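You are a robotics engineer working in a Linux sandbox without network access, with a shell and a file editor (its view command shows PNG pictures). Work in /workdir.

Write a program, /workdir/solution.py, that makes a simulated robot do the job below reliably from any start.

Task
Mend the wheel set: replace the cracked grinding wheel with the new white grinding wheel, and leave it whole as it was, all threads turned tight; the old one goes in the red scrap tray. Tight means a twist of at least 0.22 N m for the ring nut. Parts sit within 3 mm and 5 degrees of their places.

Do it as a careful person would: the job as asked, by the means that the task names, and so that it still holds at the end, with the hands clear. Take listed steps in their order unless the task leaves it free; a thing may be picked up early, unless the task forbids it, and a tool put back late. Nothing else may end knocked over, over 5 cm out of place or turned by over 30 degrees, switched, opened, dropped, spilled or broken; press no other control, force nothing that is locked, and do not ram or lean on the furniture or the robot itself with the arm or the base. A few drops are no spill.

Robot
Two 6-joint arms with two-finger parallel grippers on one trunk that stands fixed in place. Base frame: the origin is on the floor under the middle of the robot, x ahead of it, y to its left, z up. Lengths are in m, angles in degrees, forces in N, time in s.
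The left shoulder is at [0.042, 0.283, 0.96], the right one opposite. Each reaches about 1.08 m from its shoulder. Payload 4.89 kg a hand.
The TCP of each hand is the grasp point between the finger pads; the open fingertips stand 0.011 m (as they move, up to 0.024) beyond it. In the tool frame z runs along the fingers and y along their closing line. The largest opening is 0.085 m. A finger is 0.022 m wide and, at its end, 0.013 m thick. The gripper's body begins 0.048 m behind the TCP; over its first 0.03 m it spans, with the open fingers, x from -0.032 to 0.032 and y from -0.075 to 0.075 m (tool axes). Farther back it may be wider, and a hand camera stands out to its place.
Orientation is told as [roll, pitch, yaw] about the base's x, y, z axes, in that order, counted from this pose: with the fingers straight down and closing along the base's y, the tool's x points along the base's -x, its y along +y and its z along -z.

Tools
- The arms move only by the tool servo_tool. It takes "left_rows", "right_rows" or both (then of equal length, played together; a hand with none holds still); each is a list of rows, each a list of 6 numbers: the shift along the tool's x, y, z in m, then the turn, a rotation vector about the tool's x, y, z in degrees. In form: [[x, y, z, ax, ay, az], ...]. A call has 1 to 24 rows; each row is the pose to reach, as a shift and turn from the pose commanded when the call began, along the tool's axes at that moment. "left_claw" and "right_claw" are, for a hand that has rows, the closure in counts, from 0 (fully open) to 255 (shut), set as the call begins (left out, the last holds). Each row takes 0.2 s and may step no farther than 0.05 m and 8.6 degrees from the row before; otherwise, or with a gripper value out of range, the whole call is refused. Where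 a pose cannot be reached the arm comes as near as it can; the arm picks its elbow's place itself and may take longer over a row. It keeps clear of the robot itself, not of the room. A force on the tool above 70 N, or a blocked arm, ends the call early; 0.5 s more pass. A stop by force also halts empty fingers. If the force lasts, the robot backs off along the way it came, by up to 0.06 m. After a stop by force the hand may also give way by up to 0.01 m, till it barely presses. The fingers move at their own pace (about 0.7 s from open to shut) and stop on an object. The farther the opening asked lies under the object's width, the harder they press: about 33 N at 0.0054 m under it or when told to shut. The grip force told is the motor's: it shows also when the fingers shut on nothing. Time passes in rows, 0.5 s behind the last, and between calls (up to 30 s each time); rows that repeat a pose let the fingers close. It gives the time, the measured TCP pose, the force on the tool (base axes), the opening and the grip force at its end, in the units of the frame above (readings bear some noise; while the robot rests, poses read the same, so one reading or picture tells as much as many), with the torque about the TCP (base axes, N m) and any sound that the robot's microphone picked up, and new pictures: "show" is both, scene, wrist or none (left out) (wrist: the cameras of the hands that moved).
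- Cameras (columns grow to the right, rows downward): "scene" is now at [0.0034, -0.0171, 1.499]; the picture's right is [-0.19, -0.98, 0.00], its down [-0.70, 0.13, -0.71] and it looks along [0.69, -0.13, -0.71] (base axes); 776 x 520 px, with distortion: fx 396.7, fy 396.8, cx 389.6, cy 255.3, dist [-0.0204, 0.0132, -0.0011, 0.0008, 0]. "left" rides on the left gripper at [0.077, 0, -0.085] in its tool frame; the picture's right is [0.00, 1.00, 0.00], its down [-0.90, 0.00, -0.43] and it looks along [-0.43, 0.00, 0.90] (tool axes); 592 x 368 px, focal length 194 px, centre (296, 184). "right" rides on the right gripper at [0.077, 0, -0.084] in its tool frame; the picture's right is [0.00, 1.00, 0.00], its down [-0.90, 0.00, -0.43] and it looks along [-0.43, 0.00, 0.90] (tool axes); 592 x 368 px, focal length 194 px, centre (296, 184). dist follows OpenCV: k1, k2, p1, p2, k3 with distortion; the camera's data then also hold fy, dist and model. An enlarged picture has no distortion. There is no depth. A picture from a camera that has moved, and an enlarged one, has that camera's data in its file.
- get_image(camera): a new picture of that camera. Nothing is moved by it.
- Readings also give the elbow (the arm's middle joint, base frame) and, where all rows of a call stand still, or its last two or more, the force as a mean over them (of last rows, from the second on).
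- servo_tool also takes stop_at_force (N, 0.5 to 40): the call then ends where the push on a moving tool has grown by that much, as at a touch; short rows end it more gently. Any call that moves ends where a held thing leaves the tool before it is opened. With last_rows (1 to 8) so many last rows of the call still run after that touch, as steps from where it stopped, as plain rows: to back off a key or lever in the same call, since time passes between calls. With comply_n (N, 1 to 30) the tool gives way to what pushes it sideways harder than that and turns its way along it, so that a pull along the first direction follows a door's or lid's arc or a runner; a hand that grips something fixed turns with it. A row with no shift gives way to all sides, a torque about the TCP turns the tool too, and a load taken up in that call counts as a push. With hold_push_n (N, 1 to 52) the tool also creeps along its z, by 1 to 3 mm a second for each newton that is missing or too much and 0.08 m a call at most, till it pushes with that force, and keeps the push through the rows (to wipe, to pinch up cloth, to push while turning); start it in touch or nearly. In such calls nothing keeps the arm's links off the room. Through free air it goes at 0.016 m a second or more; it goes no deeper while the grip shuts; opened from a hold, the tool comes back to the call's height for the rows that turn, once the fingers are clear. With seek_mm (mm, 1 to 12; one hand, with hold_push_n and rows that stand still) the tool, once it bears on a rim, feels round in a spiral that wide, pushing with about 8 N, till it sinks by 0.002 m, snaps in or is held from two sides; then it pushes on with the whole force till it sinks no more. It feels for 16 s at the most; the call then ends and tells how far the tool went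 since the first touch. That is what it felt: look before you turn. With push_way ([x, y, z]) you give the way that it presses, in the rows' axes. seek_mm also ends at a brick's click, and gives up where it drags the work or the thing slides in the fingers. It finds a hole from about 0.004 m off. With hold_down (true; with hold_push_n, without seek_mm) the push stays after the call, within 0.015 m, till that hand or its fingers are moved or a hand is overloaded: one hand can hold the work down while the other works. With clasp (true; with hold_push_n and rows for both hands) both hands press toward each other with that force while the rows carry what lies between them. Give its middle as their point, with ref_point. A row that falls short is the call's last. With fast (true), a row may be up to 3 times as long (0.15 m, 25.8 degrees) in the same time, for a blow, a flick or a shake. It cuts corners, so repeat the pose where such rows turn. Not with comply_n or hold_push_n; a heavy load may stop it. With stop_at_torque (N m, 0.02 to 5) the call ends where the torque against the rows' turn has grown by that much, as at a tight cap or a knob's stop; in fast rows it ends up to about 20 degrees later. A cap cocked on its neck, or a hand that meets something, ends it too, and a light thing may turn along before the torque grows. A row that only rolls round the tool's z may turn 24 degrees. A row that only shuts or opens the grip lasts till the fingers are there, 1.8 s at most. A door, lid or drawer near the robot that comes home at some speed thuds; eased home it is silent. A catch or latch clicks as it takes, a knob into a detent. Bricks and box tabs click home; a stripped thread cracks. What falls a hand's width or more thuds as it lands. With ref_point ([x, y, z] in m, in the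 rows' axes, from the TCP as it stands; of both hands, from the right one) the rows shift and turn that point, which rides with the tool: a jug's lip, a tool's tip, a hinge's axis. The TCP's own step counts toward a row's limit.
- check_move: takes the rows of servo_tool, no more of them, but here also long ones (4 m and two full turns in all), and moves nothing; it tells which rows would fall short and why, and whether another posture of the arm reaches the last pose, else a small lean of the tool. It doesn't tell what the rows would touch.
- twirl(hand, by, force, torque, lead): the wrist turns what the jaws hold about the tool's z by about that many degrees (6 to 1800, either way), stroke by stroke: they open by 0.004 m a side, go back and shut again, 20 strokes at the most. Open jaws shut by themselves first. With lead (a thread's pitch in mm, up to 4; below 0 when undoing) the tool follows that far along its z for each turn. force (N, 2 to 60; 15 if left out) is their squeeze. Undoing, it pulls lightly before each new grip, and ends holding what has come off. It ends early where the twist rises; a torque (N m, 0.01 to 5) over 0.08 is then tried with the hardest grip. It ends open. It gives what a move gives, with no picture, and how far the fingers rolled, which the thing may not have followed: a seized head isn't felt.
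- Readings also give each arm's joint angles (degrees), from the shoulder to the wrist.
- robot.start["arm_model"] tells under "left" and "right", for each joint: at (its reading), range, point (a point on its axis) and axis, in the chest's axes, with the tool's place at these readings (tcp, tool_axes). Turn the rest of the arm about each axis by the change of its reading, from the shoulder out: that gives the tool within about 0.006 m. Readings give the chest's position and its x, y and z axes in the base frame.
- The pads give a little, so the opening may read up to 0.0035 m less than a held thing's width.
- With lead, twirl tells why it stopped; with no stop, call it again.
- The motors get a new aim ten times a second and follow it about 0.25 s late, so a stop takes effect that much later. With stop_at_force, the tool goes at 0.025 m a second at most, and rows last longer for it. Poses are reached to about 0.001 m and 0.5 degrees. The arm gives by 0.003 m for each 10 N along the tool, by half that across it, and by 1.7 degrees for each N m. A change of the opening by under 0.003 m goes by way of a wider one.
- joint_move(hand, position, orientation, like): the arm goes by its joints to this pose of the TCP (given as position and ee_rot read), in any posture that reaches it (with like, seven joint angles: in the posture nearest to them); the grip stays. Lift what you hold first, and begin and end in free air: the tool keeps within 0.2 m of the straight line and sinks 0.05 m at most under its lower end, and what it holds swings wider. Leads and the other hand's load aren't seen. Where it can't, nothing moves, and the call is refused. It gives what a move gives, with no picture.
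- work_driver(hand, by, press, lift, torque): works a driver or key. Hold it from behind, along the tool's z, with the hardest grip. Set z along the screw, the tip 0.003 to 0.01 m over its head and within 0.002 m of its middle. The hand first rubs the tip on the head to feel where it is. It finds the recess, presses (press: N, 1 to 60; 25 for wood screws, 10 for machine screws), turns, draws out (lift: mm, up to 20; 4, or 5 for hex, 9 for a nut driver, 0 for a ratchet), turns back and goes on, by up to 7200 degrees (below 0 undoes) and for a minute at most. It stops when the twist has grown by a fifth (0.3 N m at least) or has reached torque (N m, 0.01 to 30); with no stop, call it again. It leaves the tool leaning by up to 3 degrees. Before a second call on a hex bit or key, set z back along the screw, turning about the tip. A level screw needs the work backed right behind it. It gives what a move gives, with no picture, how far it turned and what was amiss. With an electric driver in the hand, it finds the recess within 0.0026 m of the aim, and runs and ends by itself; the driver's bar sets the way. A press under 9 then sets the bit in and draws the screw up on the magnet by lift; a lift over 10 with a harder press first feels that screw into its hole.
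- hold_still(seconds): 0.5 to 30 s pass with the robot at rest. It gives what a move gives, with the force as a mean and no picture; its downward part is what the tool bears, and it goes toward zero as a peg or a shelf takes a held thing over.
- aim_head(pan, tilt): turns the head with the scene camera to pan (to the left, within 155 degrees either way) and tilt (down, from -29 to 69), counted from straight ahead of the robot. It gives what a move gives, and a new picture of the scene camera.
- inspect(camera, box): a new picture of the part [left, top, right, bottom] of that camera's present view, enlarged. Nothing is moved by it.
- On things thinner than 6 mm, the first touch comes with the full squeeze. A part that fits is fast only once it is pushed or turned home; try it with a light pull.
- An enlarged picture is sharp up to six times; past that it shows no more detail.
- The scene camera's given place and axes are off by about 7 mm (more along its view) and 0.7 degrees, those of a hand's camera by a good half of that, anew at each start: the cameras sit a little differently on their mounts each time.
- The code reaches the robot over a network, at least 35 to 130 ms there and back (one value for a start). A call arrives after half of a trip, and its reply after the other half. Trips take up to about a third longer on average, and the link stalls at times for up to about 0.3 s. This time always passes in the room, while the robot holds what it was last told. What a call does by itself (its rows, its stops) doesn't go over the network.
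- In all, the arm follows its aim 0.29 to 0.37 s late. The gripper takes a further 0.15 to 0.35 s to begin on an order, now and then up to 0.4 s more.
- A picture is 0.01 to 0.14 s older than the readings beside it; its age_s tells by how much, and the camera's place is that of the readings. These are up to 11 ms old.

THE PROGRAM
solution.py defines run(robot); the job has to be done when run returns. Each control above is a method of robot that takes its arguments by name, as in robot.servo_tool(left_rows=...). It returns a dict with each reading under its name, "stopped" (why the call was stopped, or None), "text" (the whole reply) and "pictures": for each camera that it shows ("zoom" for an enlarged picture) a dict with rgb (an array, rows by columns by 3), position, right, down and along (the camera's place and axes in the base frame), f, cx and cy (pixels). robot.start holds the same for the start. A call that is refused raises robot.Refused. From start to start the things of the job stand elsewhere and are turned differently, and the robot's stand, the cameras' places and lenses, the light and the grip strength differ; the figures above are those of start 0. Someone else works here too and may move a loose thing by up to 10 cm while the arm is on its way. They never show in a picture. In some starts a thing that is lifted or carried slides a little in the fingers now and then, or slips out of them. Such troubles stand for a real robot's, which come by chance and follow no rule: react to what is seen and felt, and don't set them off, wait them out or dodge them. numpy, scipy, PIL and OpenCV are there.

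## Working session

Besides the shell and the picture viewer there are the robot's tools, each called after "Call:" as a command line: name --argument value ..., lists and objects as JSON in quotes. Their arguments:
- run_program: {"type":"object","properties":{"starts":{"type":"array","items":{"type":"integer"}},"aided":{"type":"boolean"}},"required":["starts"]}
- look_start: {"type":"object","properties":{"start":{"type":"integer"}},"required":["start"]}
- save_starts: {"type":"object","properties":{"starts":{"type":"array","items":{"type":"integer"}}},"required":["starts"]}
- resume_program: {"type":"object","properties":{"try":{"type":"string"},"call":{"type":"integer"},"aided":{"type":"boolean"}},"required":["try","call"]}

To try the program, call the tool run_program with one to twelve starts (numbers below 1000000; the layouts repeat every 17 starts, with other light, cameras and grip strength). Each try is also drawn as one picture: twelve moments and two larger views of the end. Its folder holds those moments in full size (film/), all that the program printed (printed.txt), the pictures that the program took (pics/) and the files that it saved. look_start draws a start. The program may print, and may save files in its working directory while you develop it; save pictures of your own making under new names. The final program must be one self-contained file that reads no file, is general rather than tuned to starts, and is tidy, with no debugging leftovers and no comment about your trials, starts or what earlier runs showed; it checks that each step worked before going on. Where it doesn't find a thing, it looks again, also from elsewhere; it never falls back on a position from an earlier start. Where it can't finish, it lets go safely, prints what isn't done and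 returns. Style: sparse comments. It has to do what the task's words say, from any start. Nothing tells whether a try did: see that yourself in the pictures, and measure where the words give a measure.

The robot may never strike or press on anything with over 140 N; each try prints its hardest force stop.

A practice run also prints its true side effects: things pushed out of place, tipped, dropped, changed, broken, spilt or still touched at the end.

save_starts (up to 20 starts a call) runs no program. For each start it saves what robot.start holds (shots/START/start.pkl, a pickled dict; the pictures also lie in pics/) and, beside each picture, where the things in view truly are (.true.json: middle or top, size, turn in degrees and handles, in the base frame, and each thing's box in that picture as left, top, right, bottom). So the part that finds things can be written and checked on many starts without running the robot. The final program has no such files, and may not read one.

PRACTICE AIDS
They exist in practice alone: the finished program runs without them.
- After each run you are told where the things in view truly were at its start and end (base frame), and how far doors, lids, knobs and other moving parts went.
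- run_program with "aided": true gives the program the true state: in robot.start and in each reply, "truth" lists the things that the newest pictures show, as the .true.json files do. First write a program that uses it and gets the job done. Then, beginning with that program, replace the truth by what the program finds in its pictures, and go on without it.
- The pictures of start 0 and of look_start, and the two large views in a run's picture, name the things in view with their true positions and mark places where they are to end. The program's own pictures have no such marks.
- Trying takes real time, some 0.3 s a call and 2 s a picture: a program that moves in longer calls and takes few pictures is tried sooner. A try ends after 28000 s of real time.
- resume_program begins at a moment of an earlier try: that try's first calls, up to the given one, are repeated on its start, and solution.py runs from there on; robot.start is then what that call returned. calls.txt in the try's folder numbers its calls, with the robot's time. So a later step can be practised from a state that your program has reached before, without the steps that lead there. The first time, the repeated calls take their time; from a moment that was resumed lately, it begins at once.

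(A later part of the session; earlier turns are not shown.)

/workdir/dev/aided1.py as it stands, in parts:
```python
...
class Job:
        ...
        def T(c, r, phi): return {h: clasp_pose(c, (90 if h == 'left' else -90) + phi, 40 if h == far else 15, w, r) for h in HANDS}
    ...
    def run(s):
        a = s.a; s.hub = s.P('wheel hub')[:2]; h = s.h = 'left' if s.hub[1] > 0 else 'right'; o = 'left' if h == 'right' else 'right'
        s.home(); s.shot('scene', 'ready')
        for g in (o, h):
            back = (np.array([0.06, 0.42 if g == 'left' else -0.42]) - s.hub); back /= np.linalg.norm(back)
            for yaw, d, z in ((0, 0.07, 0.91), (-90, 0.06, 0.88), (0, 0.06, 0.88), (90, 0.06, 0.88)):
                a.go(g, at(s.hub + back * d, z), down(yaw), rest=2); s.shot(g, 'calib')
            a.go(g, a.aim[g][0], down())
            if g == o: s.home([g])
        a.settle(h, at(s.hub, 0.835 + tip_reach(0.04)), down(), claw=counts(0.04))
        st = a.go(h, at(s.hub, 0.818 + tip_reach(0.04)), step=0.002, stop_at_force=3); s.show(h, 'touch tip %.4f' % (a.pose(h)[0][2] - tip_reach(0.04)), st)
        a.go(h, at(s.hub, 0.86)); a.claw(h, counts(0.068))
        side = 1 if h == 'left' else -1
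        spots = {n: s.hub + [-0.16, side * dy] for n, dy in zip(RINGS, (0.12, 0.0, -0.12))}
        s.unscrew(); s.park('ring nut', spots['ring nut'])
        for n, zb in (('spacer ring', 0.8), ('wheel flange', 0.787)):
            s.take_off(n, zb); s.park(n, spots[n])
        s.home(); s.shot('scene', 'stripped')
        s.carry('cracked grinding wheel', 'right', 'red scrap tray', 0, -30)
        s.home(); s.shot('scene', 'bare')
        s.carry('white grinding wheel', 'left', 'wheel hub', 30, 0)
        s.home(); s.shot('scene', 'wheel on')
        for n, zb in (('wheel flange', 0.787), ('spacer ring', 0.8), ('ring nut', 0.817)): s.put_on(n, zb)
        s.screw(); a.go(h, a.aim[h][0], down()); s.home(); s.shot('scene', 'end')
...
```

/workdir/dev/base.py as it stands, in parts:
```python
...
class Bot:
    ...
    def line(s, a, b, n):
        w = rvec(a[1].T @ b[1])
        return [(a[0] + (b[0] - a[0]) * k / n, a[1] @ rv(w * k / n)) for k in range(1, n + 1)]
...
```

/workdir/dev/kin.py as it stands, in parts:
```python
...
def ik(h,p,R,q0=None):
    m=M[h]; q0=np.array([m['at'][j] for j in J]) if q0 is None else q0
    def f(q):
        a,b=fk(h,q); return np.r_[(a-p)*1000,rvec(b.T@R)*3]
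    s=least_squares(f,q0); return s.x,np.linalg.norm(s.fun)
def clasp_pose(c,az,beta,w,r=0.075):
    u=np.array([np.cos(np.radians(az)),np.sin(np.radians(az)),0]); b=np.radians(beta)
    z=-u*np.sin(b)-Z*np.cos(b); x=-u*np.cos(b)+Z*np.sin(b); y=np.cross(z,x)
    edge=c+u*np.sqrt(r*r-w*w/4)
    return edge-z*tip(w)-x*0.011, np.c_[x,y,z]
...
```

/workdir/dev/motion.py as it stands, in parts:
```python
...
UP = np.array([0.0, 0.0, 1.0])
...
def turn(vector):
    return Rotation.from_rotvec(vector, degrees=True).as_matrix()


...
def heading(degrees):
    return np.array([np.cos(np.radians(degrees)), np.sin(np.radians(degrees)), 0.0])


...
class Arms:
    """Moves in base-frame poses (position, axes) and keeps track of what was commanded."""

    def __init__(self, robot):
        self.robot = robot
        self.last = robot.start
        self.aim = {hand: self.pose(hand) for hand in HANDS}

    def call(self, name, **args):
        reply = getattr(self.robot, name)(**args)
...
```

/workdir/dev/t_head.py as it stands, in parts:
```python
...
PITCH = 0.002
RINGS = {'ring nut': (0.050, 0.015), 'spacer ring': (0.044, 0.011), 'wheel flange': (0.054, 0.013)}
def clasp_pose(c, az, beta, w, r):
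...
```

View /tmp/m.png

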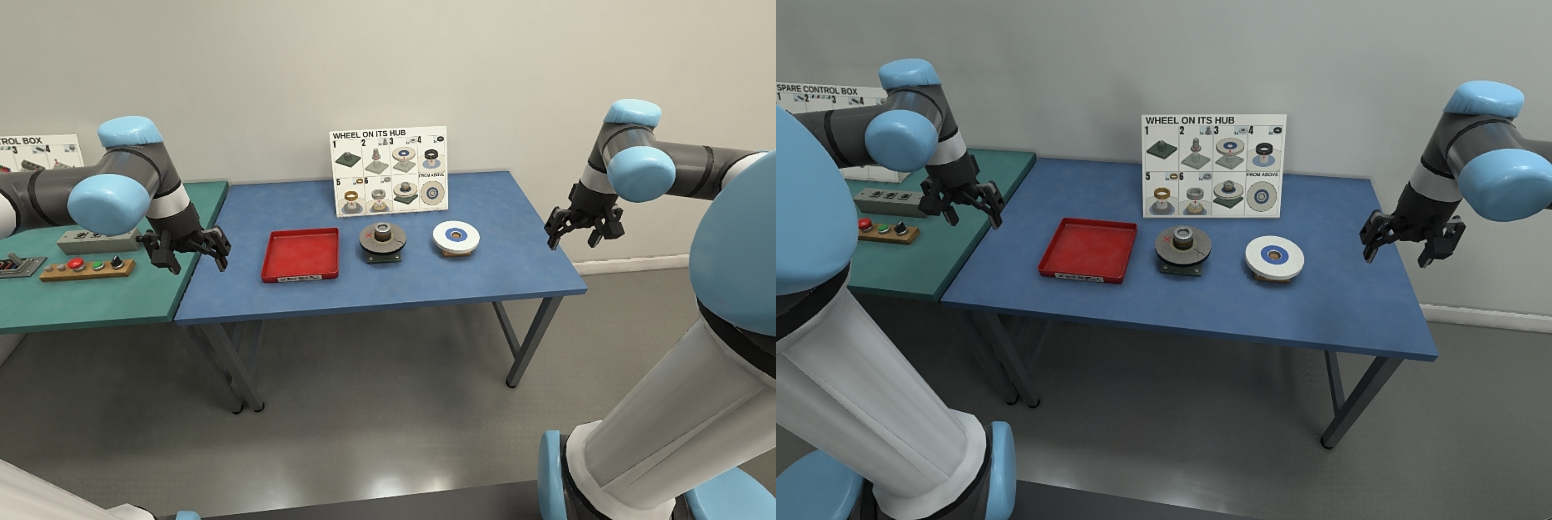

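```bash
cd /workdir; cat > dev/vision.py <<'E'


class View:
    """A picture with its colours balanced on the blue bench. `mount` corrects the camera's given place."""

    def __init__(self, picture, mount):
        self.mount = mount
        self.position = np.array(picture['position'], float)
        self.axes = Rotation.from_matrix(np.c_[picture['right'], picture['down'], picture['along']]).as_matrix()
        self.focal = np.array([picture['f'], picture.get('fy', picture['f'])], float)
        self.middle = np.array([picture['cx'], picture['cy']], float)
        rgb = np.ascontiguousarray(picture['rgb'])
        if 'dist' in picture:
            lens = np.r_[np.c_[np.diag(self.focal), self.middle], [[0, 0, 1]]]
            rgb = cv2.undistort(rgb, lens, np.array(picture['dist'], float))
        rgb = cv2.GaussianBlur(rgb.astype(np.float32), (0, 0), 0.7) + 4
        r, g, b = cv2.split(rgb)
        bench = (b > 1.35 * r) & (b > 1.16 * g) & (g > 40)
        if bench.sum() > 500:
            rgb *= (BENCH_COLOUR / np.median(rgb[bench], axis=0)).astype(np.float32)
        else:
            rgb /= 110
        r, g, b = cv2.split(rgb)
        self.light, self.red, self.blue = np.log((r + g + b) / 3), np.log(r / g), np.log(b / g)
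        self.colour = cv2.merge([(r + g + b) / 3, r - g, b - g])
        self._edges = None

    def place(self):
        return self.position + self.axes @ self.mount[:3], self.axes @ turn(self.mount[3:])

    def project(self, points):
        position, axes = self.place()
        local = (points - position) @ axes
        return local[..., :2] / np.maximum(local[..., 2:], 1e-3) * self.focal + self.middle

    def rays(self, pixels):
        return np.c_[(pixels - self.middle) / self.focal, np.ones(len(pixels))] @ self.place()[1].T

    def looks_like(self, look):
        like = np.ones_like(self.light)
        for channel, (low, high), soft in zip((self.light, self.red, self.blue), look, (0.2, 0.08, 0.08)):
            like *= np.clip(1 + np.minimum(channel - low, high - channel) / soft, 0, 1)
        return like

    def edges(self):
        """Edge points to a fraction of a pixel, with their normals and weights."""
        if self._edges is None:
            dx, dy = (cv2.Sobel(self.colour, cv2.CV_32F, *way, scale=0.125) for way in ((1, 0), (0, 1)))
            xx, yy, xy = (dx * dx).sum(2), (dy * dy).sum(2), (dx * dy).sum(2)
            size = np.sqrt((xx + yy + np.hypot(xx - yy, 2 * xy)) / 2)
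            angle = np.arctan2(2 * xy, xx - yy) / 2
            normals = cv2.merge([np.cos(angle), np.sin(angle)])
            grid = np.dstack(np.meshgrid(np.arange(size.shape[1]), np.arange(size.shape[0]))).astype(np.float32)
            before, after = (sample(size, grid + way * normals) for way in (-1, 1))
            peak = (size > before) & (size >= after) & (size > 0.03)
            peak[:2] = peak[-2:] = peak[:, :2] = peak[:, -2:] = False
            shift = (after - before)[peak] / (2 * size - before - after)[peak] / 2
            self._edges = grid[peak] + normals[peak] * shift[:, None], normals[peak], np.minimum(size[peak] / 0.1, 1)
        return self._edges


def sample(image, pixels):
    return cv2.remap(image, np.clip(pixels, -9, 9999).astype(np.float32), None, cv2.INTER_LINEAR)


def axis_of(pose):
    """A pose is the middle of a thing and its turn as a rotation vector in degrees."""
    return turn(pose[3:])[:, 2]


def tilt_of(pose):
    return float(np.degrees(np.arccos(min(1.0, abs(axis_of(pose)[2])))))


def pose_of(middle, axis=UP):
    axis = axis if axis[2] >= 0 else -axis
    side = np.cross(UP, axis)
    return np.r_[middle, side / max(np.linalg.norm(side), 1e-9) * np.degrees(np.arccos(min(1.0, axis[2])))]


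class Disc:
    """A wheel or ring: its measures and the ranges of (lightness, red, blue) that its face shows."""

    def __init__(self, name, width, thickness, look, label=None):
        self.name, self.radius, self.thickness, self.look, self.label = name, width / 2, thickness, look, label

    def outline(self, gap):
        """Pairs of points just on and just off the upper face."""
        round_ = np.array([heading(angle) for angle in range(0, 360, 15)])
        rims = [(self.radius, gap), (self.label or BORE, -gap)]
        return [np.vstack([round_ * (radius + way * step) for radius, step in rims]) + UP * self.thickness / 2
                for way in (-1, 1)]

    def circles(self):
        """Radius, height and wall (1 outer, -1 inner) that has to face the camera."""
        top = self.thickness / 2
        inner = [(self.label, top, 0)] if self.label else [(BORE, top, 0), (BORE, -top, -1)]
        return [(self.radius, top, 0), (self.radius, -top, 1)] + inner


class Tray:
    name, look, half, thickness = 'scrap tray', ((-3, 1), (0.6, 4), (-1, 1)), np.array([0.11, 0.115]), 0.03
    radius = 0.16

    def wall(self, gap=0.0):
        along = np.linspace(-0.85, 0.85, 9)
        square = [(a, side) for a in along for side in (-1, 1)] + [(side, a) for a in along for side in (-1, 1)]
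        return np.c_[np.array(square) * (self.half + gap), np.full(len(square), self.thickness / 2)]

    def outline(self, gap):
        return self.wall(-gap), self.wall(gap)


def match(thing, views, likes, poses, gap):
    """For each pose, the share of the outline that has the thing's colour inside and another one outside."""
    turns = turn(poses[:, 3:]).transpose(0, 2, 1)
    inside, outside = (points @ turns + poses[:, None, :3] for points in thing.outline(gap))
    score = 0
    for view, like in zip(views, likes):
        on, off = view.project(inside), view.project(outside)
        contrast = np.linalg.norm(sample(view.colour, on) - sample(view.colour, off), axis=2)
        score = score + (sample(like, on) * contrast / (contrast + 0.12)).mean(1)
    return score / len(views)


def climb(thing, views, poses, spread, low, high):
    """Hill-climbs from the best of the given poses, within bounds. Returns the best pose and its score."""
    likes = [view.looks_like(thing.look) for view in views]
    gap = 0.002 + 0.02 * thing.radius
    poses = poses[np.argsort(-match(thing, views, likes, poses, gap))[:200]]
    for scale in np.geomspace(1, 0.08, 24):
        steps = RANDOM.normal(size=(len(poses), 12, 7)) * scale
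        steps[:, 0] = 0
        trials = poses[:, None] + steps[..., :6] * spread
        trials[..., :3] += (poses[:, None, :3] - views[0].position) * steps[..., 6:] * 0.04
        trials = np.clip(trials, low, high)
        scores = match(thing, views, likes, trials.reshape(-1, 6), gap * max(0.6, scale)).reshape(len(poses), -1)
        order = np.argsort(-scores.max(1))[:max(10, int(len(poses) * 0.88))]
        poses = trials[order, scores.argmax(1)[order]]
    return poses[0], float(scores.max())


def search(thing, view, low, high, lean=0.0):
    """Looks for a thing whose middle is within a box and which leans by up to `lean` degrees."""
    rows, columns = np.nonzero(view.looks_like(thing.look) > 0.6)
    if not len(rows):
        return None, 0.0
    picks = RANDOM.integers(len(rows), size=150000)
    rays = view.rays(np.c_[columns[picks], rows[picks]])
    origin = view.place()[0]
    heights = low[2] + (high[2] - low[2]) * RANDOM.random(len(picks)) ** 2 + thing.thickness / 2
    points = origin + rays * ((heights - origin[2]) / np.minimum(rays[:, 2], -1e-3))[:, None]
    ways = RANDOM.uniform(0, 2 * np.pi, len(picks))
    leans = lean * np.maximum(RANDOM.uniform(-1, 1, len(picks)), 0) ** 1.5
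    spin = 45.0 * isinstance(thing, Tray)
    spins = np.c_[np.cos(ways) * leans, np.sin(ways) * leans, RANDOM.uniform(-spin, spin, len(picks))]
    face = thing.outline(0.003)[0]
    middles = points - Rotation.from_rotvec(spins, degrees=True).apply(face[RANDOM.integers(len(face), size=len(picks))])
    within = np.all((middles >= low - [0, 0, 0.002]) & (middles <= high + [0, 0, 0.002]), axis=1)
    if not within.any():
        return None, 0.0
    spread = np.r_[[0.002 + 0.05 * thing.radius] * 2, 0, min(lean, 8), min(lean, 8), spin / 10]
    return climb(thing, [view], np.c_[middles, spins][within][:30000], spread,
                 np.r_[low, -lean, -lean, -spin], np.r_[high, lean, lean, spin])


def off_circle(view, pose, circle, pixels):
    """For pixels: how far they lie off the circle (m), the way out from its middle, and whether that side shows."""
    radius, height, wall = circle
    origin, axis, rays = view.place()[0], axis_of(pose), view.rays(pixels)
    if (origin - pose[:3]) @ axis < 0:
        axis = -axis
    middle = pose[:3] + axis * height
    out = origin + rays * ((middle - origin) @ axis / (rays @ axis))[:, None] - middle
    distance = np.linalg.norm(out, axis=1)
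    return distance - radius, out / distance[:, None], wall * (out * rays).sum(1) <= 0


def pair_edges(view, disc, pose, reach):
    """Gives the picture's edge points to the nearest circles of a disc: (circle, pixels, px per m, weights, ways)."""
    pixels, normals, weights = view.edges()
    near = np.abs(off_circle(view, pose, (0, 0, 0), pixels)[0]) < disc.radius + 0.04
    pixels, normals, weights = pixels[near], normals[near], weights[near]
    found = []
    for circle in disc.circles():
        off, ways, shows = off_circle(view, pose, circle, pixels)
        slope = np.stack([off_circle(view, pose, circle, pixels + step)[0] - off for step in np.eye(2) * 0.1], 1) * 10
        scale = 1 / np.linalg.norm(slope, axis=1)
        along = np.abs((slope * normals).sum(1)) * scale > 0.9
        found.append((np.where(shows & along, np.abs(off) * scale, np.inf), scale, ways))
    nearest = np.argmin([gaps for gaps, _, _ in found], axis=0)
    pairs = []
    for index, (circle, (gaps, scale, ways)) in enumerate(zip(disc.circles(), found)):
        mine = (nearest == index) & (gaps < reach)
        pairs.append((circle, pixels[mine], scale[mine], weights[mine], ways[mine]))
    return pairs


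def fit_edges(disc, views, unpack, slack, reaches=(4, 3, 2, 1.5)):
    """Fits a disc's circles to edges. `unpack` makes a pose of values that are expected within about `slack`."""
    slack = np.array(slack, float)
    values = np.zeros(len(slack))
    for reach in reaches:
        pairs = [(view, pair) for view in views for pair in pair_edges(view, disc, unpack(values * slack), reach)]

        def errors(trial):
            pose = unpack(trial * slack)
            gaps = [(off_circle(view, pose, circle, pixels)[0] * scale, weights)
                    for view, (circle, pixels, scale, weights, _) in pairs]
            return np.concatenate([trial] + [gap * weights / (1 + (3 * gap / reach) ** 2) ** 0.25 for gap, weights in gaps])

        values = least_squares(errors, values, diff_step=None, x_scale=1.0, max_nfev=10).x
    return unpack(values * slack)


def support(disc, views, pose):
    """The share of the disc's upper circles along which the pictures show an edge."""
    shares = []
    for view in views:
        across = turn(pose[3:])[:, :2]
        sectors = {(circle[0], int(np.degrees(np.arctan2(*(way @ across))) // 10))
                   for circle, _, _, _, ways in pair_edges(view, disc, pose, 1.2) for way in ways}
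        shares.append(len(sectors) / 72)
    return float(np.mean(shares))


def refine(disc, views, pose, lean=10.0):
    pose = fit_edges(disc, views, lambda values: pose + np.r_[values, 0], [0.01, 0.01, 0.01, lean, lean])
    return pose_of(pose[:3], axis_of(pose))


RANDOM = np.random.default_rng(0)
BENCH_COLOUR = np.array([0.79, 1.0, 1.29])
BORE = 0.0155
PLAIN = (-0.1, 0.1), (-0.12, 0.1)
OLD = Disc('cracked wheel', 0.15, 0.015, ((-0.3, 0.35), (-0.1, 0.15), (-0.35, 0.1)), label=0.036)
NEW = Disc('white wheel', 0.15, 0.015, ((0.4, 3), *PLAIN), label=0.036)
FLANGE = Disc('flange', 0.054, 0.013, ((-1.5, -0.45), *PLAIN))
SPACER = Disc('spacer ring', 0.044, 0.011, ((-1.2, 3), (0.0, 0.4), (-3, -0.4)))
NUT = Disc('ring nut', 0.05, 0.015, ((-0.3, 3), *PLAIN))
TRAY = Tray()
E
cat > dev/lib.py <<'E'
import pickle, json, time
exec(open('/workdir/dev/motion.py').read()); exec(open('/workdir/dev/vision.py').read())
np.set_printoptions(precision=4, suppress=True, linewidth=200)
NAMES = {'cracked grinding wheel': OLD, 'white grinding wheel': NEW, 'wheel flange': FLANGE, 'spacer ring': SPACER, 'ring nut': NUT, 'red scrap tray': TRAY}
def view_of(s, mount=None):
    p = dict(s['pic']); p['rgb'] = cv2.imdecode(p['jpg'], 1)[..., ::-1]
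    v = View(p, np.zeros(6) if mount is None else mount); v.rgb = p['rgb']; return v
def draw(v, items, scale=2, box=None, edges=False):
    im = cv2.resize(np.ascontiguousarray(v.rgb[..., ::-1]), None, fx=scale, fy=scale, interpolation=cv2.INTER_CUBIC)
    def dot(px, col):
        for x, y in px:
            if abs(x) < 5000 and abs(y) < 5000: cv2.circle(im, (int((x + .5) * scale), int((y + .5) * scale)), 0, col, -1)
    if edges: dot(v.edges()[0], (0, 255, 255))
    for th, pose in items:
        if pose is None: continue
        if th is TRAY: pts = th.wall()
        else: pts = np.vstack([np.array([heading(a) for a in range(0, 360, 4)]) * r + UP * h for r, h, _ in th.circles()])
        dot(v.project(pts @ turn(pose[3:]).T + pose[:3]), (255, 0, 255))
    if box is not None: im = im[int(box[1] * scale):int(box[3] * scale), int(box[0] * scale):int(box[2] * scale)]
    return im
def tile(ims, cols, out='/tmp/m.png'):
    h = max(i.shape[0] for i in ims); w = max(i.shape[1] for i in ims)
    W = np.zeros((h * ((len(ims) + cols - 1) // cols), w * cols, 3), np.uint8)
    for j, i in enumerate(ims): W[j // cols * h:j // cols * h + i.shape[0], j % cols * w:j % cols * w + i.shape[1]] = i
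    cv2.imwrite(out, W)
E
cat > /tmp/t1.py <<'E'
exec(open('/workdir/dev/lib.py').read())
for s in range(17):
    S=pickle.load(open(f'/workdir/shots/{s}/start.pkl','rb')); T={t['name']:t for t in json.load(open(f'/workdir/shots/{s}/pics/000_scene.true.json'))['things']}
    v=View(S['pictures']['scene'],np.zeros(6)); out=[]; t0=time.time()
    for n in ('cracked grinding wheel','white grinding wheel','red scrap tray'):
        p,sc=search(NAMES[n],v,np.array([0.45,-0.6,0.68]),np.array([1.1,0.6,0.85]))
        out.append('%s %s %.2f'%(n[:5],((p[:3]-T[n]['centre'])*1000).round(0) if n in T else p[:3],sc))
    print(s,*out,'%.1fs'%(time.time()-t0))
E
python3 /tmp/t1.py
```

```text
0 crack [ 33. -11. -42.] 0.52 white [ 12.  -9. -19.] 0.80 red s [ 12. -10. -25.] 0.80 0.9s
1 crack [ 14.  22. -30.] 0.47 white [  3.  18. -22.] 0.72 red s [ -2.  24. -12.] 0.74 0.8s
2 crack [ 7.  0. -4.] 0.49 white [-7.  1.  8.] 0.73 red s [-9. -1.  9.] 0.79 0.8s
3 crack [ 12.  -8. -18.] 0.48 white [-11.  -5.   1.] 0.64 red s [-5. -6. -5.] 0.78 0.7s
4 crack [16. 20.  1.] 0.48 white [ 8. 21.  6.] 0.70 red s [ 5. 20. 14.] 0.78 0.8s
5 crack [ 0.  7. -6.] 0.48 white [-9.  9.  3.] 0.79 red s [-7.  9. -0.] 0.80 0.9s
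6 crack [20.  4. -9.] 0.51 white [ 0.  4. 15.] 0.79 red s [-7. -1.  9.] 0.76 0.8s
7 crack [ 20.  -6. -10.] 0.49 white [ 9. -4.  0.] 0.77 red s [12. -4. -8.] 0.79 0.7s
8 crack [5. 2. 4.] 0.50 white [-7.  4. 15.] 0.79 red s [0.8655 0.1928 0.7437] 0.77 0.8s
9 crack [ 4.  5. -5.] 0.50 white [-2.  6.  3.] 0.80 red s [-8.  3.  7.] 0.81 0.8s
10 crack [ 24. -10. -20.] 0.46 white [ 7. -9. -2.] 0.68 red s [ 13.  -8. -15.] 0.75 0.7s
11 crack [ -2. -10.   5.] 0.49 white [-9. -8. 14.] 0.74 red s [ -3. -10.   3.] 0.80 0.7s
12 crack [11. 12. -1.] 0.50 white [ 5. 14.  6.] 0.80 red s [ 1. 12.  6.] 0.80 0.7s
13 crack [ 11.   6. -12.] 0.50 white [1. 6. 1.] 0.42 red s [-7.  4. -4.] 0.78 0.7s
14 crack [  8.   1. -10.] 0.51 white [ 5. -1. -6.] 0.78 red s [-2.  0. -5.] 0.81 0.8s
15 crack [ 14.   6. -10.] 0.50 white [-5.  9.  7.] 0.78 red s [-3.  5.  8.] 0.80 0.7s
16 crack [ 27.  10. -23.] 0.47 white [ 5. 13. -5.] 0.75 red s [0.8774 0.2031 0.7277] 0.77 0.6s
```

```bash
cd /workdir; cat > /tmp/t2.py <<'E'
exec(open('/workdir/dev/lib.py').read())
def calibrate(views, mount, guess, zfix):
    pose,sc=search(OLD,views[0],guess-[.06,.06,.05],guess+[.06,.06,.05])
    poses=[refine(OLD,[v],climb(OLD,[v],pose[None].repeat(10,0),np.array([.006,.006,.002,0,0,0]),np.r_[pose[:3]-.02,0,0,0],np.r_[pose[:3]+.02,0,0,0])[0],lean=0.01) for v in views]
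    print('   singles',[((p[:3]-guess)*1000).round(1).tolist() for p in poses])
    def unpack(v):
        mount[:]=v[:6]; return np.r_[guess[:2]+v[6:8],zfix,0,0,0]
    return fit_edges(OLD,views,unpack,[.004]*3+[.4]*3+[.02]*2,reaches=(14,8,4,2,1.5))
ims=[]
for st in (13,3,6):
    S=pickle.load(open(f'/workdir/runs/013_start{st}/shots.pkl','rb')); M={}
    hub=np.array(S[0]['truth']['cracked grinding wheel']['centre'])
    for cam in ('left','right'):
        M[cam]=np.zeros(6); V=[view_of(s,M[cam]) for s in S if s['tag']=='calib' and s['cam']==cam]; t0=time.time()
        p=calibrate(V,M[cam],hub,0.7795)
        print(st,cam,(p[:3]-hub)*1000,'mount',(M[cam]*[1e3,1e3,1e3,1,1,1]).round(2),'sup',[round(support(OLD,[v],p),2) for v in V],'%.1fs'%(time.time()-t0))
        if cam=='left': ims+=[draw(v,[(OLD,p)],2,(196,110,396,270),True) for v in V[:3]]
    for s in S:
        for n,th in NAMES.items():
            if s['tag'].endswith(n) and s['cam']!='scene':
                v=view_of(s,M[s['cam']]); c=np.array(s['truth'][n]['centre']); t0=time.time()
                p,sc=search(th,v,c-[.1,.1,.02],c+[.1,.1,.05],lean=40); q=refine(th,[v],p)
                print('  %-32s %s search %s %2.0f %.2f refined %s tilt %.1f/%d sup %.2f %.1fs'%(s['tag'],s['cam'][0],((p[:3]-c)*1000).round(0),tilt_of(p),sc,((q[:3]-c)*1000).round(1),tilt_of(q),s['truth'][n]['tilt'],support(th,[v],q),time.time()-t0)) if st!=6 else 0
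tile(ims,3)
E
python3 /tmp/t2.py
```

```text
   singles [[3.0, 1.7, 0.0], [1.7, -1.9, 0.3], [3.1, 1.8, 0.3], [-0.8, 3.0, 0.5]]
13 left [0.4566 0.586  0.5   ] mount [-1.28 -2.66 -1.12 -0.12  0.01 -0.04] sup [0.82, 0.82, 0.79, 0.93] 1.2s
   singles [[1.1, 2.2, -6.6], [2.3, -2.9, -7.2], [1.3, 2.3, -6.6], [-3.6, 1.3, -6.6]]
13 right [-0.4983 -1.1288  0.5   ] mount [-3.06  1.74 -7.51  0.13 -0.01  0.44] sup [0.79, 0.86, 0.79, 0.83] 1.1s
  held ring nut                    l search [ 5.  0. -5.]  4 0.70 refined [ 3.5  0.5 -3. ] tilt 1.5/0 sup 1.00 0.6s
  parked ring nut                  l search [ 1.  0. -1.]  2 0.84 refined [ 1.4  0.3 -1.8] tilt 1.1/0 sup 1.00 0.5s
  on hub spacer ring               l search [-5.  0.  9.]  4 0.62 refined [0.5 0.  0.9] tilt 2.3/0 sup 0.71 0.5s
  held spacer ring                 l search [ 0. -0.  0.]  1 0.76 refined [ 1.8 -0.1 -1.6] tilt 2.1/0 sup 0.93 0.5s
  parked spacer ring               l search [-1.  0.  1.]  1 0.86 refined [ 2.3  0.  -3. ] tilt 7.1/0 sup 0.94 0.5s
  on hub wheel flange              l search [-4.  2. 26.] 32 0.53 refined [-10.2   2.   34.3] tilt 36.7/0 sup 0.62 0.4s
  held wheel flange                l search [ 3. -0. -4.]  4 0.55 refined [ 2.5 -0.  -2.4] tilt 4.1/0 sup 0.86 0.5s
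  parked wheel flange              l search [-0. -0.  1.]  2 0.61 refined [ 0.9 -0.1 -0.3] tilt 1.2/0 sup 0.89 0.5s
  above cracked grinding wheel     l search [1. 0. 0.]  3 0.63 refined [0.6 0.1 0.6] tilt 0.3/0 sup 0.92 0.5s
  above cracked grinding wheel     r search [-0. -1.  2.]  1 0.67 refined [-0.6 -1.   0.5] tilt 0.5/0 sup 0.94 0.5s
  beside cracked grinding wheel    r search [-0. -1.  1.]  1 0.66 refined [-0.4 -1.2  0.7] tilt 0.5/0 sup 0.92 0.5s
  lifted cracked grinding wheel    r search [-1. -1.  0.]  1 0.71 refined [-0.8 -1.1 -0. ] tilt 0.4/0 sup 1.00 0.5s
  over cracked grinding wheel      l search [0. 2. 0.]  4 0.60 refined [ 0.5 -0.1  0.2] tilt 0.7/1 sup 0.86 0.5s
  over cracked grinding wheel      r search [-1. -1.  0.]  1 0.70 refined [-1.2 -1.3  0. ] tilt 0.6/1 sup 1.00 0.6s
  left cracked grinding wheel      r search [-1. -1.  0.]  1 0.68 refined [-1.2 -0.8  1.3] tilt 0.2/0 sup 0.97 0.4s
  above white grinding wheel       l search [0. 1. 2.]  0 0.89 refined [0.2 0.6 1.7] tilt 0.3/0 sup 1.00 0.5s
  above white grinding wheel       r search [-1. -1.  2.]  5 0.86 refined [-0.3 -0.8  1.2] tilt 0.3/0 sup 0.94 0.5s
  beside white grinding wheel      l search [1. 0. 1.]  0 0.89 refined [0.1 1.1 1.1] tilt 0.3/0 sup 1.00 0.5s
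  lifted white grinding wheel      l search [-0.  1. -0.]  0 0.89 refined [-0.2  1.   0.2] tilt 0.6/0 sup 1.00 0.6s
  over white grinding wheel        l search [1. 1. 1.]  2 0.88 refined [0.4 0.8 1. ] tilt 0.7/0 sup 1.00 0.5s
  over white grinding wheel        r search [ 0. -0.  1.]  1 0.74 refined [-0.1 -0.8  1.1] tilt 0.3/0 sup 0.86 0.5s
  left white grinding wheel        l search [1. 1. 1.]  1 0.87 refined [0.5 0.7 1.1] tilt 0.3/0 sup 0.99 0.4s
  fetch wheel flange               l search [-1. -0.  1.]  1 0.61 refined [ 1.1 -0.3 -0.6] tilt 1.6/0 sup 0.82 0.5s
  around wheel flange              l search [-0. -0.  1.]  1 0.63 refined [ 1.2 -0.2 -0.3] tilt 1.0/0 sup 0.88 0.6s
  over hub wheel flange            l search [-1.  0.  1.]  3 0.55 refined [0.5 0.1 1.1] tilt 0.5/0 sup 0.93 0.4s
  fetch wheel flange               l search [-0. -0.  2.]  1 0.61 refined [ 1.6 -0.2 -0.5] tilt 1.8/0 sup 0.90 0.5s
  around wheel flange              l search [ 0. -0.  0.]  1 0.63 refined [ 1.7 -0.2 -0.2] tilt 1.3/0 sup 0.88 0.5s
  over hub wheel flange            l search [ 5. -0. -5.]  7 0.57 refined [ 2.3 -0.4 -1.2] tilt 3.4/0 sup 0.85 0.5s
  seated wheel flange              l search [ 2.  0. -2.]  1 0.42 refined [-2.3  1.   8.9] tilt 9.9/0 sup 0.74 0.4s
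  fetch spacer ring                l search [-1.  0.  2.]  2 0.86 refined [ 2.2  0.2 -2.3] tilt 5.9/0 sup 0.99 0.5s
  around spacer ring               l search [-1. -0.  2.]  0 0.87 refined [ 2.   0.2 -0.9] tilt 2.7/0 sup 0.86 0.5s
  over hub spacer ring             l search [-1.  1. -2.]  4 0.84 refined [-1.   0.7 -2.1] tilt 1.3/180 sup 0.93 0.4s
  fetch spacer ring                l search [-1.  0.  3.]  1 0.86 refined [ 2.2 -0.1 -2.3] tilt 5.6/180 sup 0.93 0.5s
  around spacer ring               l search [-1. -0.  2.]  2 0.87 refined [ 1.7  0.1 -0.7] tilt 3.1/180 sup 0.88 0.6s
  over hub spacer ring             l search [ 0.  1. -1.]  9 0.75 refined [ 0.2  0.5 -1.3] tilt 16.4/180 sup 0.82 0.5s
  seated spacer ring               l search [-3. -0.  5.]  4 0.62 refined [-0.1 -0.3  1.5] tilt 1.6/180 sup 0.76 0.4s
  fetch ring nut                   l search [ 1. -0. -1.]  1 0.84 refined [ 1.8 -0.3 -1.9] tilt 1.0/0 sup 1.00 0.4s
  around ring nut                  l search [ 2. -0. -1.]  1 0.85 refined [ 1.8 -0.3 -0.6] tilt 0.6/0 sup 0.90 0.5s
  over hub ring nut                l search [ 3. -0. -3.]  4 0.65 refined [ 2.3  0.2 -1.1] tilt 1.5/0 sup 0.97 0.6s
   singles [[3.0, 1.1, -7.6], [1.5, -2.6, -7.9], [2.7, 1.5, -7.3], [-1.3, 2.9, -7.4]]
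3 left [0.1892 0.2704 0.5   ] mount [-2.38  1.37 -8.55  0.08  0.27 -0.05] sup [0.79, 0.81, 0.81, 0.97] 0.9s
   singles [[-4.7, -0.0, 1.9], [-1.1, 4.7, 2.7], [-4.4, 0.1, 2.2], [-0.1, -3.2, 2.6]]
3 right [-0.7666  0.8158  0.5   ] mount [ 0.11  1.15  3.75 -0.4   0.13 -0.12] sup [0.82, 0.9, 0.82, 0.85] 1.1s
  held ring nut                    r search [ 6.  1. -7.]  7 0.70 refined [ 1.9  0.7 -2.4] tilt 1.9/0 sup 1.00 0.6s
  parked ring nut                  r search [ 2.  0. -4.]  2 0.86 refined [ 1.3  0.1 -2.2] tilt 0.7/0 sup 1.00 0.5s
  on hub spacer ring               r search [ 0. -0.  4.] 27 0.68 refined [ 0.7 -0.3  4.3] tilt 28.6/0 sup 0.86 0.5s
  held spacer ring                 r search [-2.  0.  0.]  2 0.77 refined [-0.1  0.4 -1. ] tilt 3.3/0 sup 0.96 0.5s
  parked spacer ring               r search [-2.  0.  3.]  1 0.86 refined [ 0.6  0.2 -1. ] tilt 3.8/0 sup 0.94 0.5s
  on hub wheel flange              r search [-7.  2. 28.] 36 0.51 refined [-10.5   3.   33. ] tilt 36.9/0 sup 0.85 0.5s
  held wheel flange                r search [ 3.  0. -5.]  6 0.57 refined [ 0.2  0.3 -1.3] tilt 1.6/0 sup 0.93 0.5s
  parked wheel flange              r search [-2.  1.  2.]  3 0.63 refined [-0.2  0.3 -0.5] tilt 2.7/0 sup 0.86 0.5s
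  above cracked grinding wheel     l search [0. 0. 1.]  0 0.60 refined [0.  0.3 0.5] tilt 0.5/0 sup 0.89 0.5s
  above cracked grinding wheel     r search [-1.  0.  2.]  1 0.66 refined [-1.   0.7  0.5] tilt 0.4/0 sup 0.93 0.5s
  beside cracked grinding wheel    r search [-2.  0.  1.]  1 0.67 refined [-1.3  0.4  0.5] tilt 0.4/0 sup 0.92 0.6s
  lifted cracked grinding wheel    r search [-1. -0.  1.]  2 0.71 refined [-1.2 -0.1 -0.2] tilt 1.5/1 sup 1.00 0.5s
  over cracked grinding wheel      l search [99. 54. 33.] 40 0.25 refined [99.6 52.3 35. ] tilt 38.4/21 sup 0.22 0.5s
  over cracked grinding wheel      r search [-0. -3. -9.] 16 0.31 refined [-0.9 -2.2 -8.1] tilt 18.0/21 sup 0.31 0.5s
  left cracked grinding wheel      r search [ 9. 19. 19.] 40 0.35 refined [ 9.5 18.  20.4] tilt 38.5/21 sup 0.36 0.5s
  above white grinding wheel       l search [0. 0. 0.]  0 0.88 refined [-0.4  0.7  0.8] tilt 0.3/0 sup 1.00 0.5s
  above white grinding wheel       r search [-1.  0.  0.]  1 0.79 refined [-1.4  0.5  0.6] tilt 0.4/0 sup 0.89 0.5s
  beside white grinding wheel      l search [ 0. -0. -0.]  0 0.89 refined [-0.3  0.3  0.6] tilt 0.2/0 sup 1.00 0.5s
  lifted white grinding wheel      l search [-1.  1.  1.]  1 0.87 refined [-0.5  0.7  0.3] tilt 0.7/1 sup 1.00 0.5s
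  over white grinding wheel        l search [-1.  1.  0.]  1 0.87 refined [-0.5  0.3 -0.1] tilt 0.4/1 sup 1.00 0.5s
  over white grinding wheel        r search [-1. -0. -1.]  2 0.73 refined [-1.6  0.4 -0.2] tilt 0.3/1 sup 0.81 0.5s
  left white grinding wheel        l search [0. 1. 1.]  5 0.88 refined [-0.1  0.9  0.7] tilt 4.3/4 sup 1.00 0.5s
  fetch wheel flange               r search [-2.  0.  2.]  1 0.63 refined [-0.4  0.5 -0.7] tilt 2.4/0 sup 0.88 0.5s
  around wheel flange              r search [-0.  0. -1.]  4 0.67 refined [ 0.1  0.2 -0.3] tilt 1.2/0 sup 0.89 0.5s
  over hub wheel flange            r search [ 4.  0. -6.]  6 0.54 refined [-0.   0.2 -0.9] tilt 0.3/1 sup 0.88 0.6s
  seated wheel flange              r search [ 2.  1. -5.] 10 0.63 refined [-0.3  0.7 -0.6] tilt 6.9/4 sup 0.83 0.4s
  fetch spacer ring                r search [-2.  0.  2.]  1 0.86 refined [ 0.5  0.  -1.2] tilt 3.6/0 sup 0.90 0.5s
  around spacer ring               r search [-3.  0.  3.]  1 0.87 refined [-0.1  0.4 -0.2] tilt 1.0/0 sup 0.76 0.5s
  over hub spacer ring             r search [-2.  0.  0.]  7 0.77 refined [ 0.2  0.1 -0.9] tilt 3.6/1 sup 0.99 0.5s
  seated spacer ring               r search [-3.  0.  4.]  3 0.84 refined [ 0.   0.3 -0.4] tilt 4.3/4 sup 0.85 0.6s
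  fetch ring nut                   r search [ 1. -0. -3.]  1 0.86 refined [ 1.1  0.2 -2.4] tilt 0.4/0 sup 1.00 0.4s
  around ring nut                  r search [ 1. -0. -2.]  1 0.85 refined [ 1.   0.1 -1.1] tilt 0.6/0 sup 0.99 0.5s
  over hub ring nut                r search [ 5.  0. -6.]  7 0.70 refined [ 1.9  0.3 -2.9] tilt 1.9/0 sup 1.00 0.5s
   singles [[-8.0, 1.5, 2.2], [1.6, 7.5, 2.0], [-7.8, 1.6, 2.3], [-2.5, -8.1, 2.9]]
6 left [-0.3621 -0.3276  0.5   ] mount [-3.02  6.06  4.99 -0.03  0.27  0.11] sup [0.76, 0.76, 0.79, 0.94] 1.2s
   singles [[-0.3, -2.4, 5.6], [-0.7, -0.4, 4.9], [-0.5, -2.4, 5.3], [1.5, -2.3, 4.9]]
6 right [ 0.2547 -0.9109  0.5   ] mount [ 1.54  0.41  4.18  0.4  -0.08 -0.46] sup [0.83, 0.92, 0.85, 0.85] 1.2s
```

View /tmp/m.png

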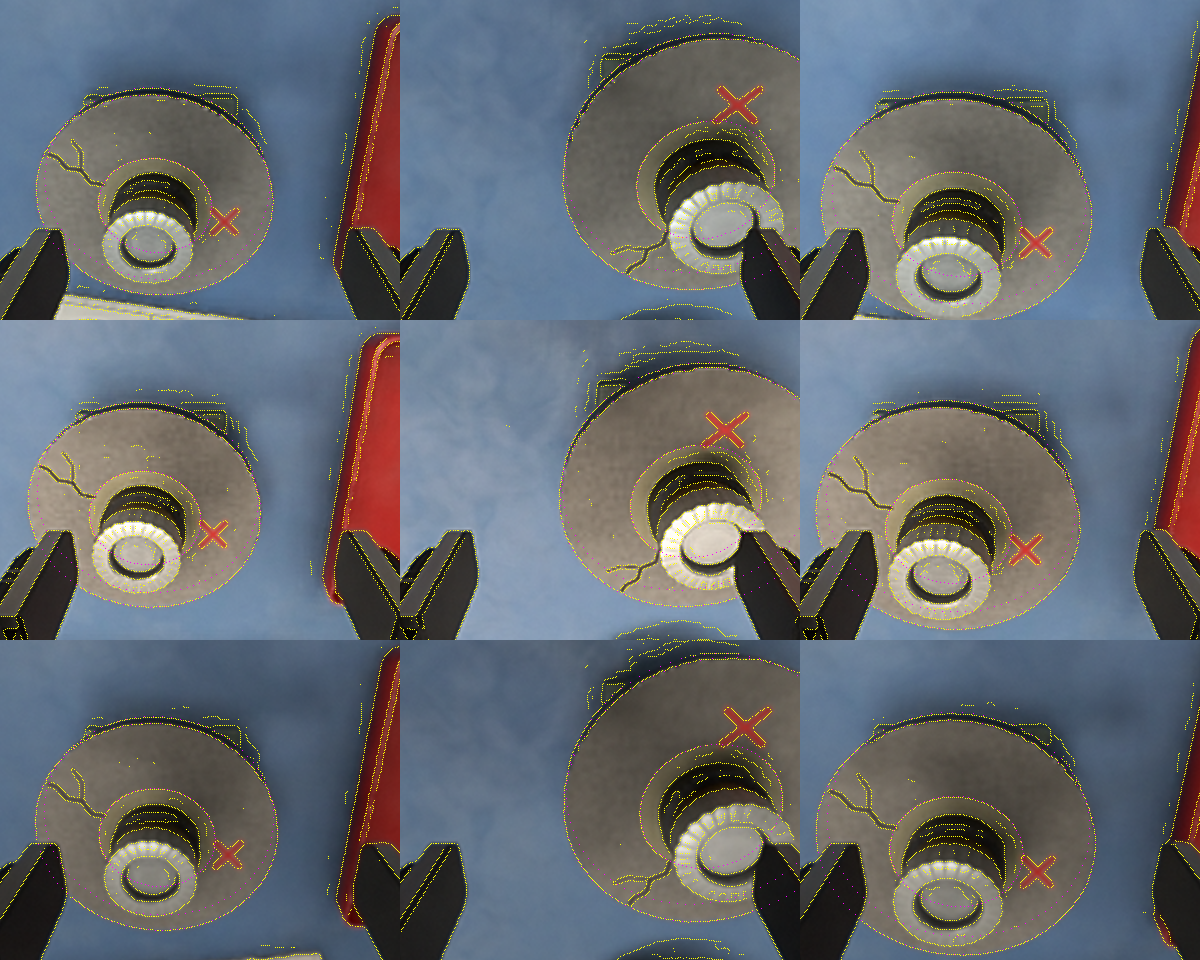

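```bash
cd /workdir; cat > /tmp/t3.py <<'E'
exec(open('/workdir/dev/lib.py').read())
S=pickle.load(open('/workdir/runs/013_start13/shots.pkl','rb'))
ims=[]
for i,m,z in ((30,[-1.28e-3,-2.66e-3,-1.12e-3,0,0,0],0.72),(34,[-1.28e-3,-2.66e-3,-1.12e-3,0,0,0],0.73),(25,[0]*6,0.73)):
    v=view_of(S[i],np.array(m,float)); X,Y=np.meshgrid(np.arange(500)*.001,np.arange(400)*.001)
    P=np.dstack([0.868+0.12-Y,0.03+0.12-X,0*X+z]); im=sample(np.ascontiguousarray(v.rgb[...,::-1]),v.project(P))
    for k in range(20,500,50): cv2.line(im,(k,0),(k,400),(0,255,255),1); cv2.line(im,(0,k),(500,k),(0,255,255),1)
    ims.append(im)
tile(ims[1:],2)
E
python3 /tmp/t3.py; cd dev; python3 - <<'E'
from kin import *
for c in [(0.868,-0.07),(0.868,0.03),(0.768,-0.12),(0.563,-0.02),(0.613,0.08)]:
  for z in (0.7275,0.845):
    out=[]
    for h,az in (('left',90),('right',-90)):
        p,R=clasp_pose(np.array([*c,z]),az,15,0.06); q0=np.array([25,50,60,110,90,115.]) 
        if h=='left': q0[5]=-65
        q,e=ik(h,p,R,q0); out.append((np.round(q).astype(int).tolist(),round(e,1)))
    print(c,z,out)
print(M['left']['range'])
for d in (0.8,0.85,0.87,0.88,0.89,0.9):
    print(d,[round(ik('left',np.array([0.042+d,0.283,z]),np.diag([-1.,1,-1]),np.array([5,50,40,100,90,5.]))[1],1) for z in (0.74,0.8,0.85,0.88,0.92,0.96)])
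E
```

```text
(0.868, -0.07) 0.7275 [([14, 70, 40, 114, 75, 105], np.float64(0.0)), ([5, 62, 56, 119, 75, 95], np.float64(0.0))]
(0.868, -0.07) 0.845 [([14, 64, 35, 103, 75, 105], np.float64(0.0)), ([5, 55, 52, 108, 75, 95], np.float64(0.0))]
(0.868, 0.03) 0.7275 [([8, 64, 52, 118, 75, 98], np.float64(0.0)), ([12, 67, 46, 116, 75, 102], np.float64(0.0))]
(0.868, 0.03) 0.845 [([8, 57, 49, 107, 75, 98], np.float64(0.0)), ([12, 60, 42, 105, 75, 102], np.float64(0.0))]
(0.768, -0.12) 0.7275 [([20, 60, 62, 127, 76, 110], np.float64(0.0)), ([2, 49, 83, 132, 75, 92], np.float64(0.0))]
(0.768, -0.12) 0.845 [([20, 51, 59, 116, 76, 110], np.float64(0.0)), ([2, 40, 80, 120, 75, 92], np.float64(0.0))]
(0.563, -0.02) 0.7275 [([17, 37, 110, 152, 76, 107], np.float64(0.0)), ([13, 35, 114, 152, 75, 103], np.float64(0.0))]
(0.563, -0.02) 0.845 [([17, 24, 108, 136, 76, 107], np.float64(0.0)), ([13, 22, 111, 136, 75, 103], np.float64(0.0))]
(0.613, 0.08) 0.7275 [([6, 37, 110, 148, 75, 96], np.float64(0.0)), ([21, 43, 97, 146, 76, 111], np.float64(0.0))]
(0.613, 0.08) 0.845 [([6, 24, 107, 132, 75, 96], np.float64(0.0)), ([21, 32, 94, 132, 76, 111], np.float64(0.0))]
[[-170.0, 170.0], [-95.0, 112.0], [0.0, 0.0], [2.0, 164.0], [-66.0, 273.0], [-170.0, 170.0], [-175.0, 175.0]]
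0.8 [np.float64(0.0), np.float64(0.0), np.float64(0.0), np.float64(0.0), np.float64(0.0), np.float64(0.0)]
0.85 [np.float64(0.0), np.float64(0.0), np.float64(0.0), np.float64(0.0), np.float64(0.0), np.float64(0.0)]
0.87 [np.float64(0.0), np.float64(0.0), np.float64(0.0), np.float64(0.0), np.float64(0.0), np.float64(0.0)]
0.88 [np.float64(0.0), np.float64(0.0), np.float64(0.0), np.float64(0.0), np.float64(0.0), np.float64(0.0)]
0.89 [np.float64(0.0), np.float64(0.0), np.float64(0.0), np.float64(0.0), np.float64(0.0), np.float64(0.0)]
0.9 [np.float64(0.0), np.float64(0.0), np.float64(0.0), np.float64(0.0), np.float64(0.0), np.float64(1.1)]
```

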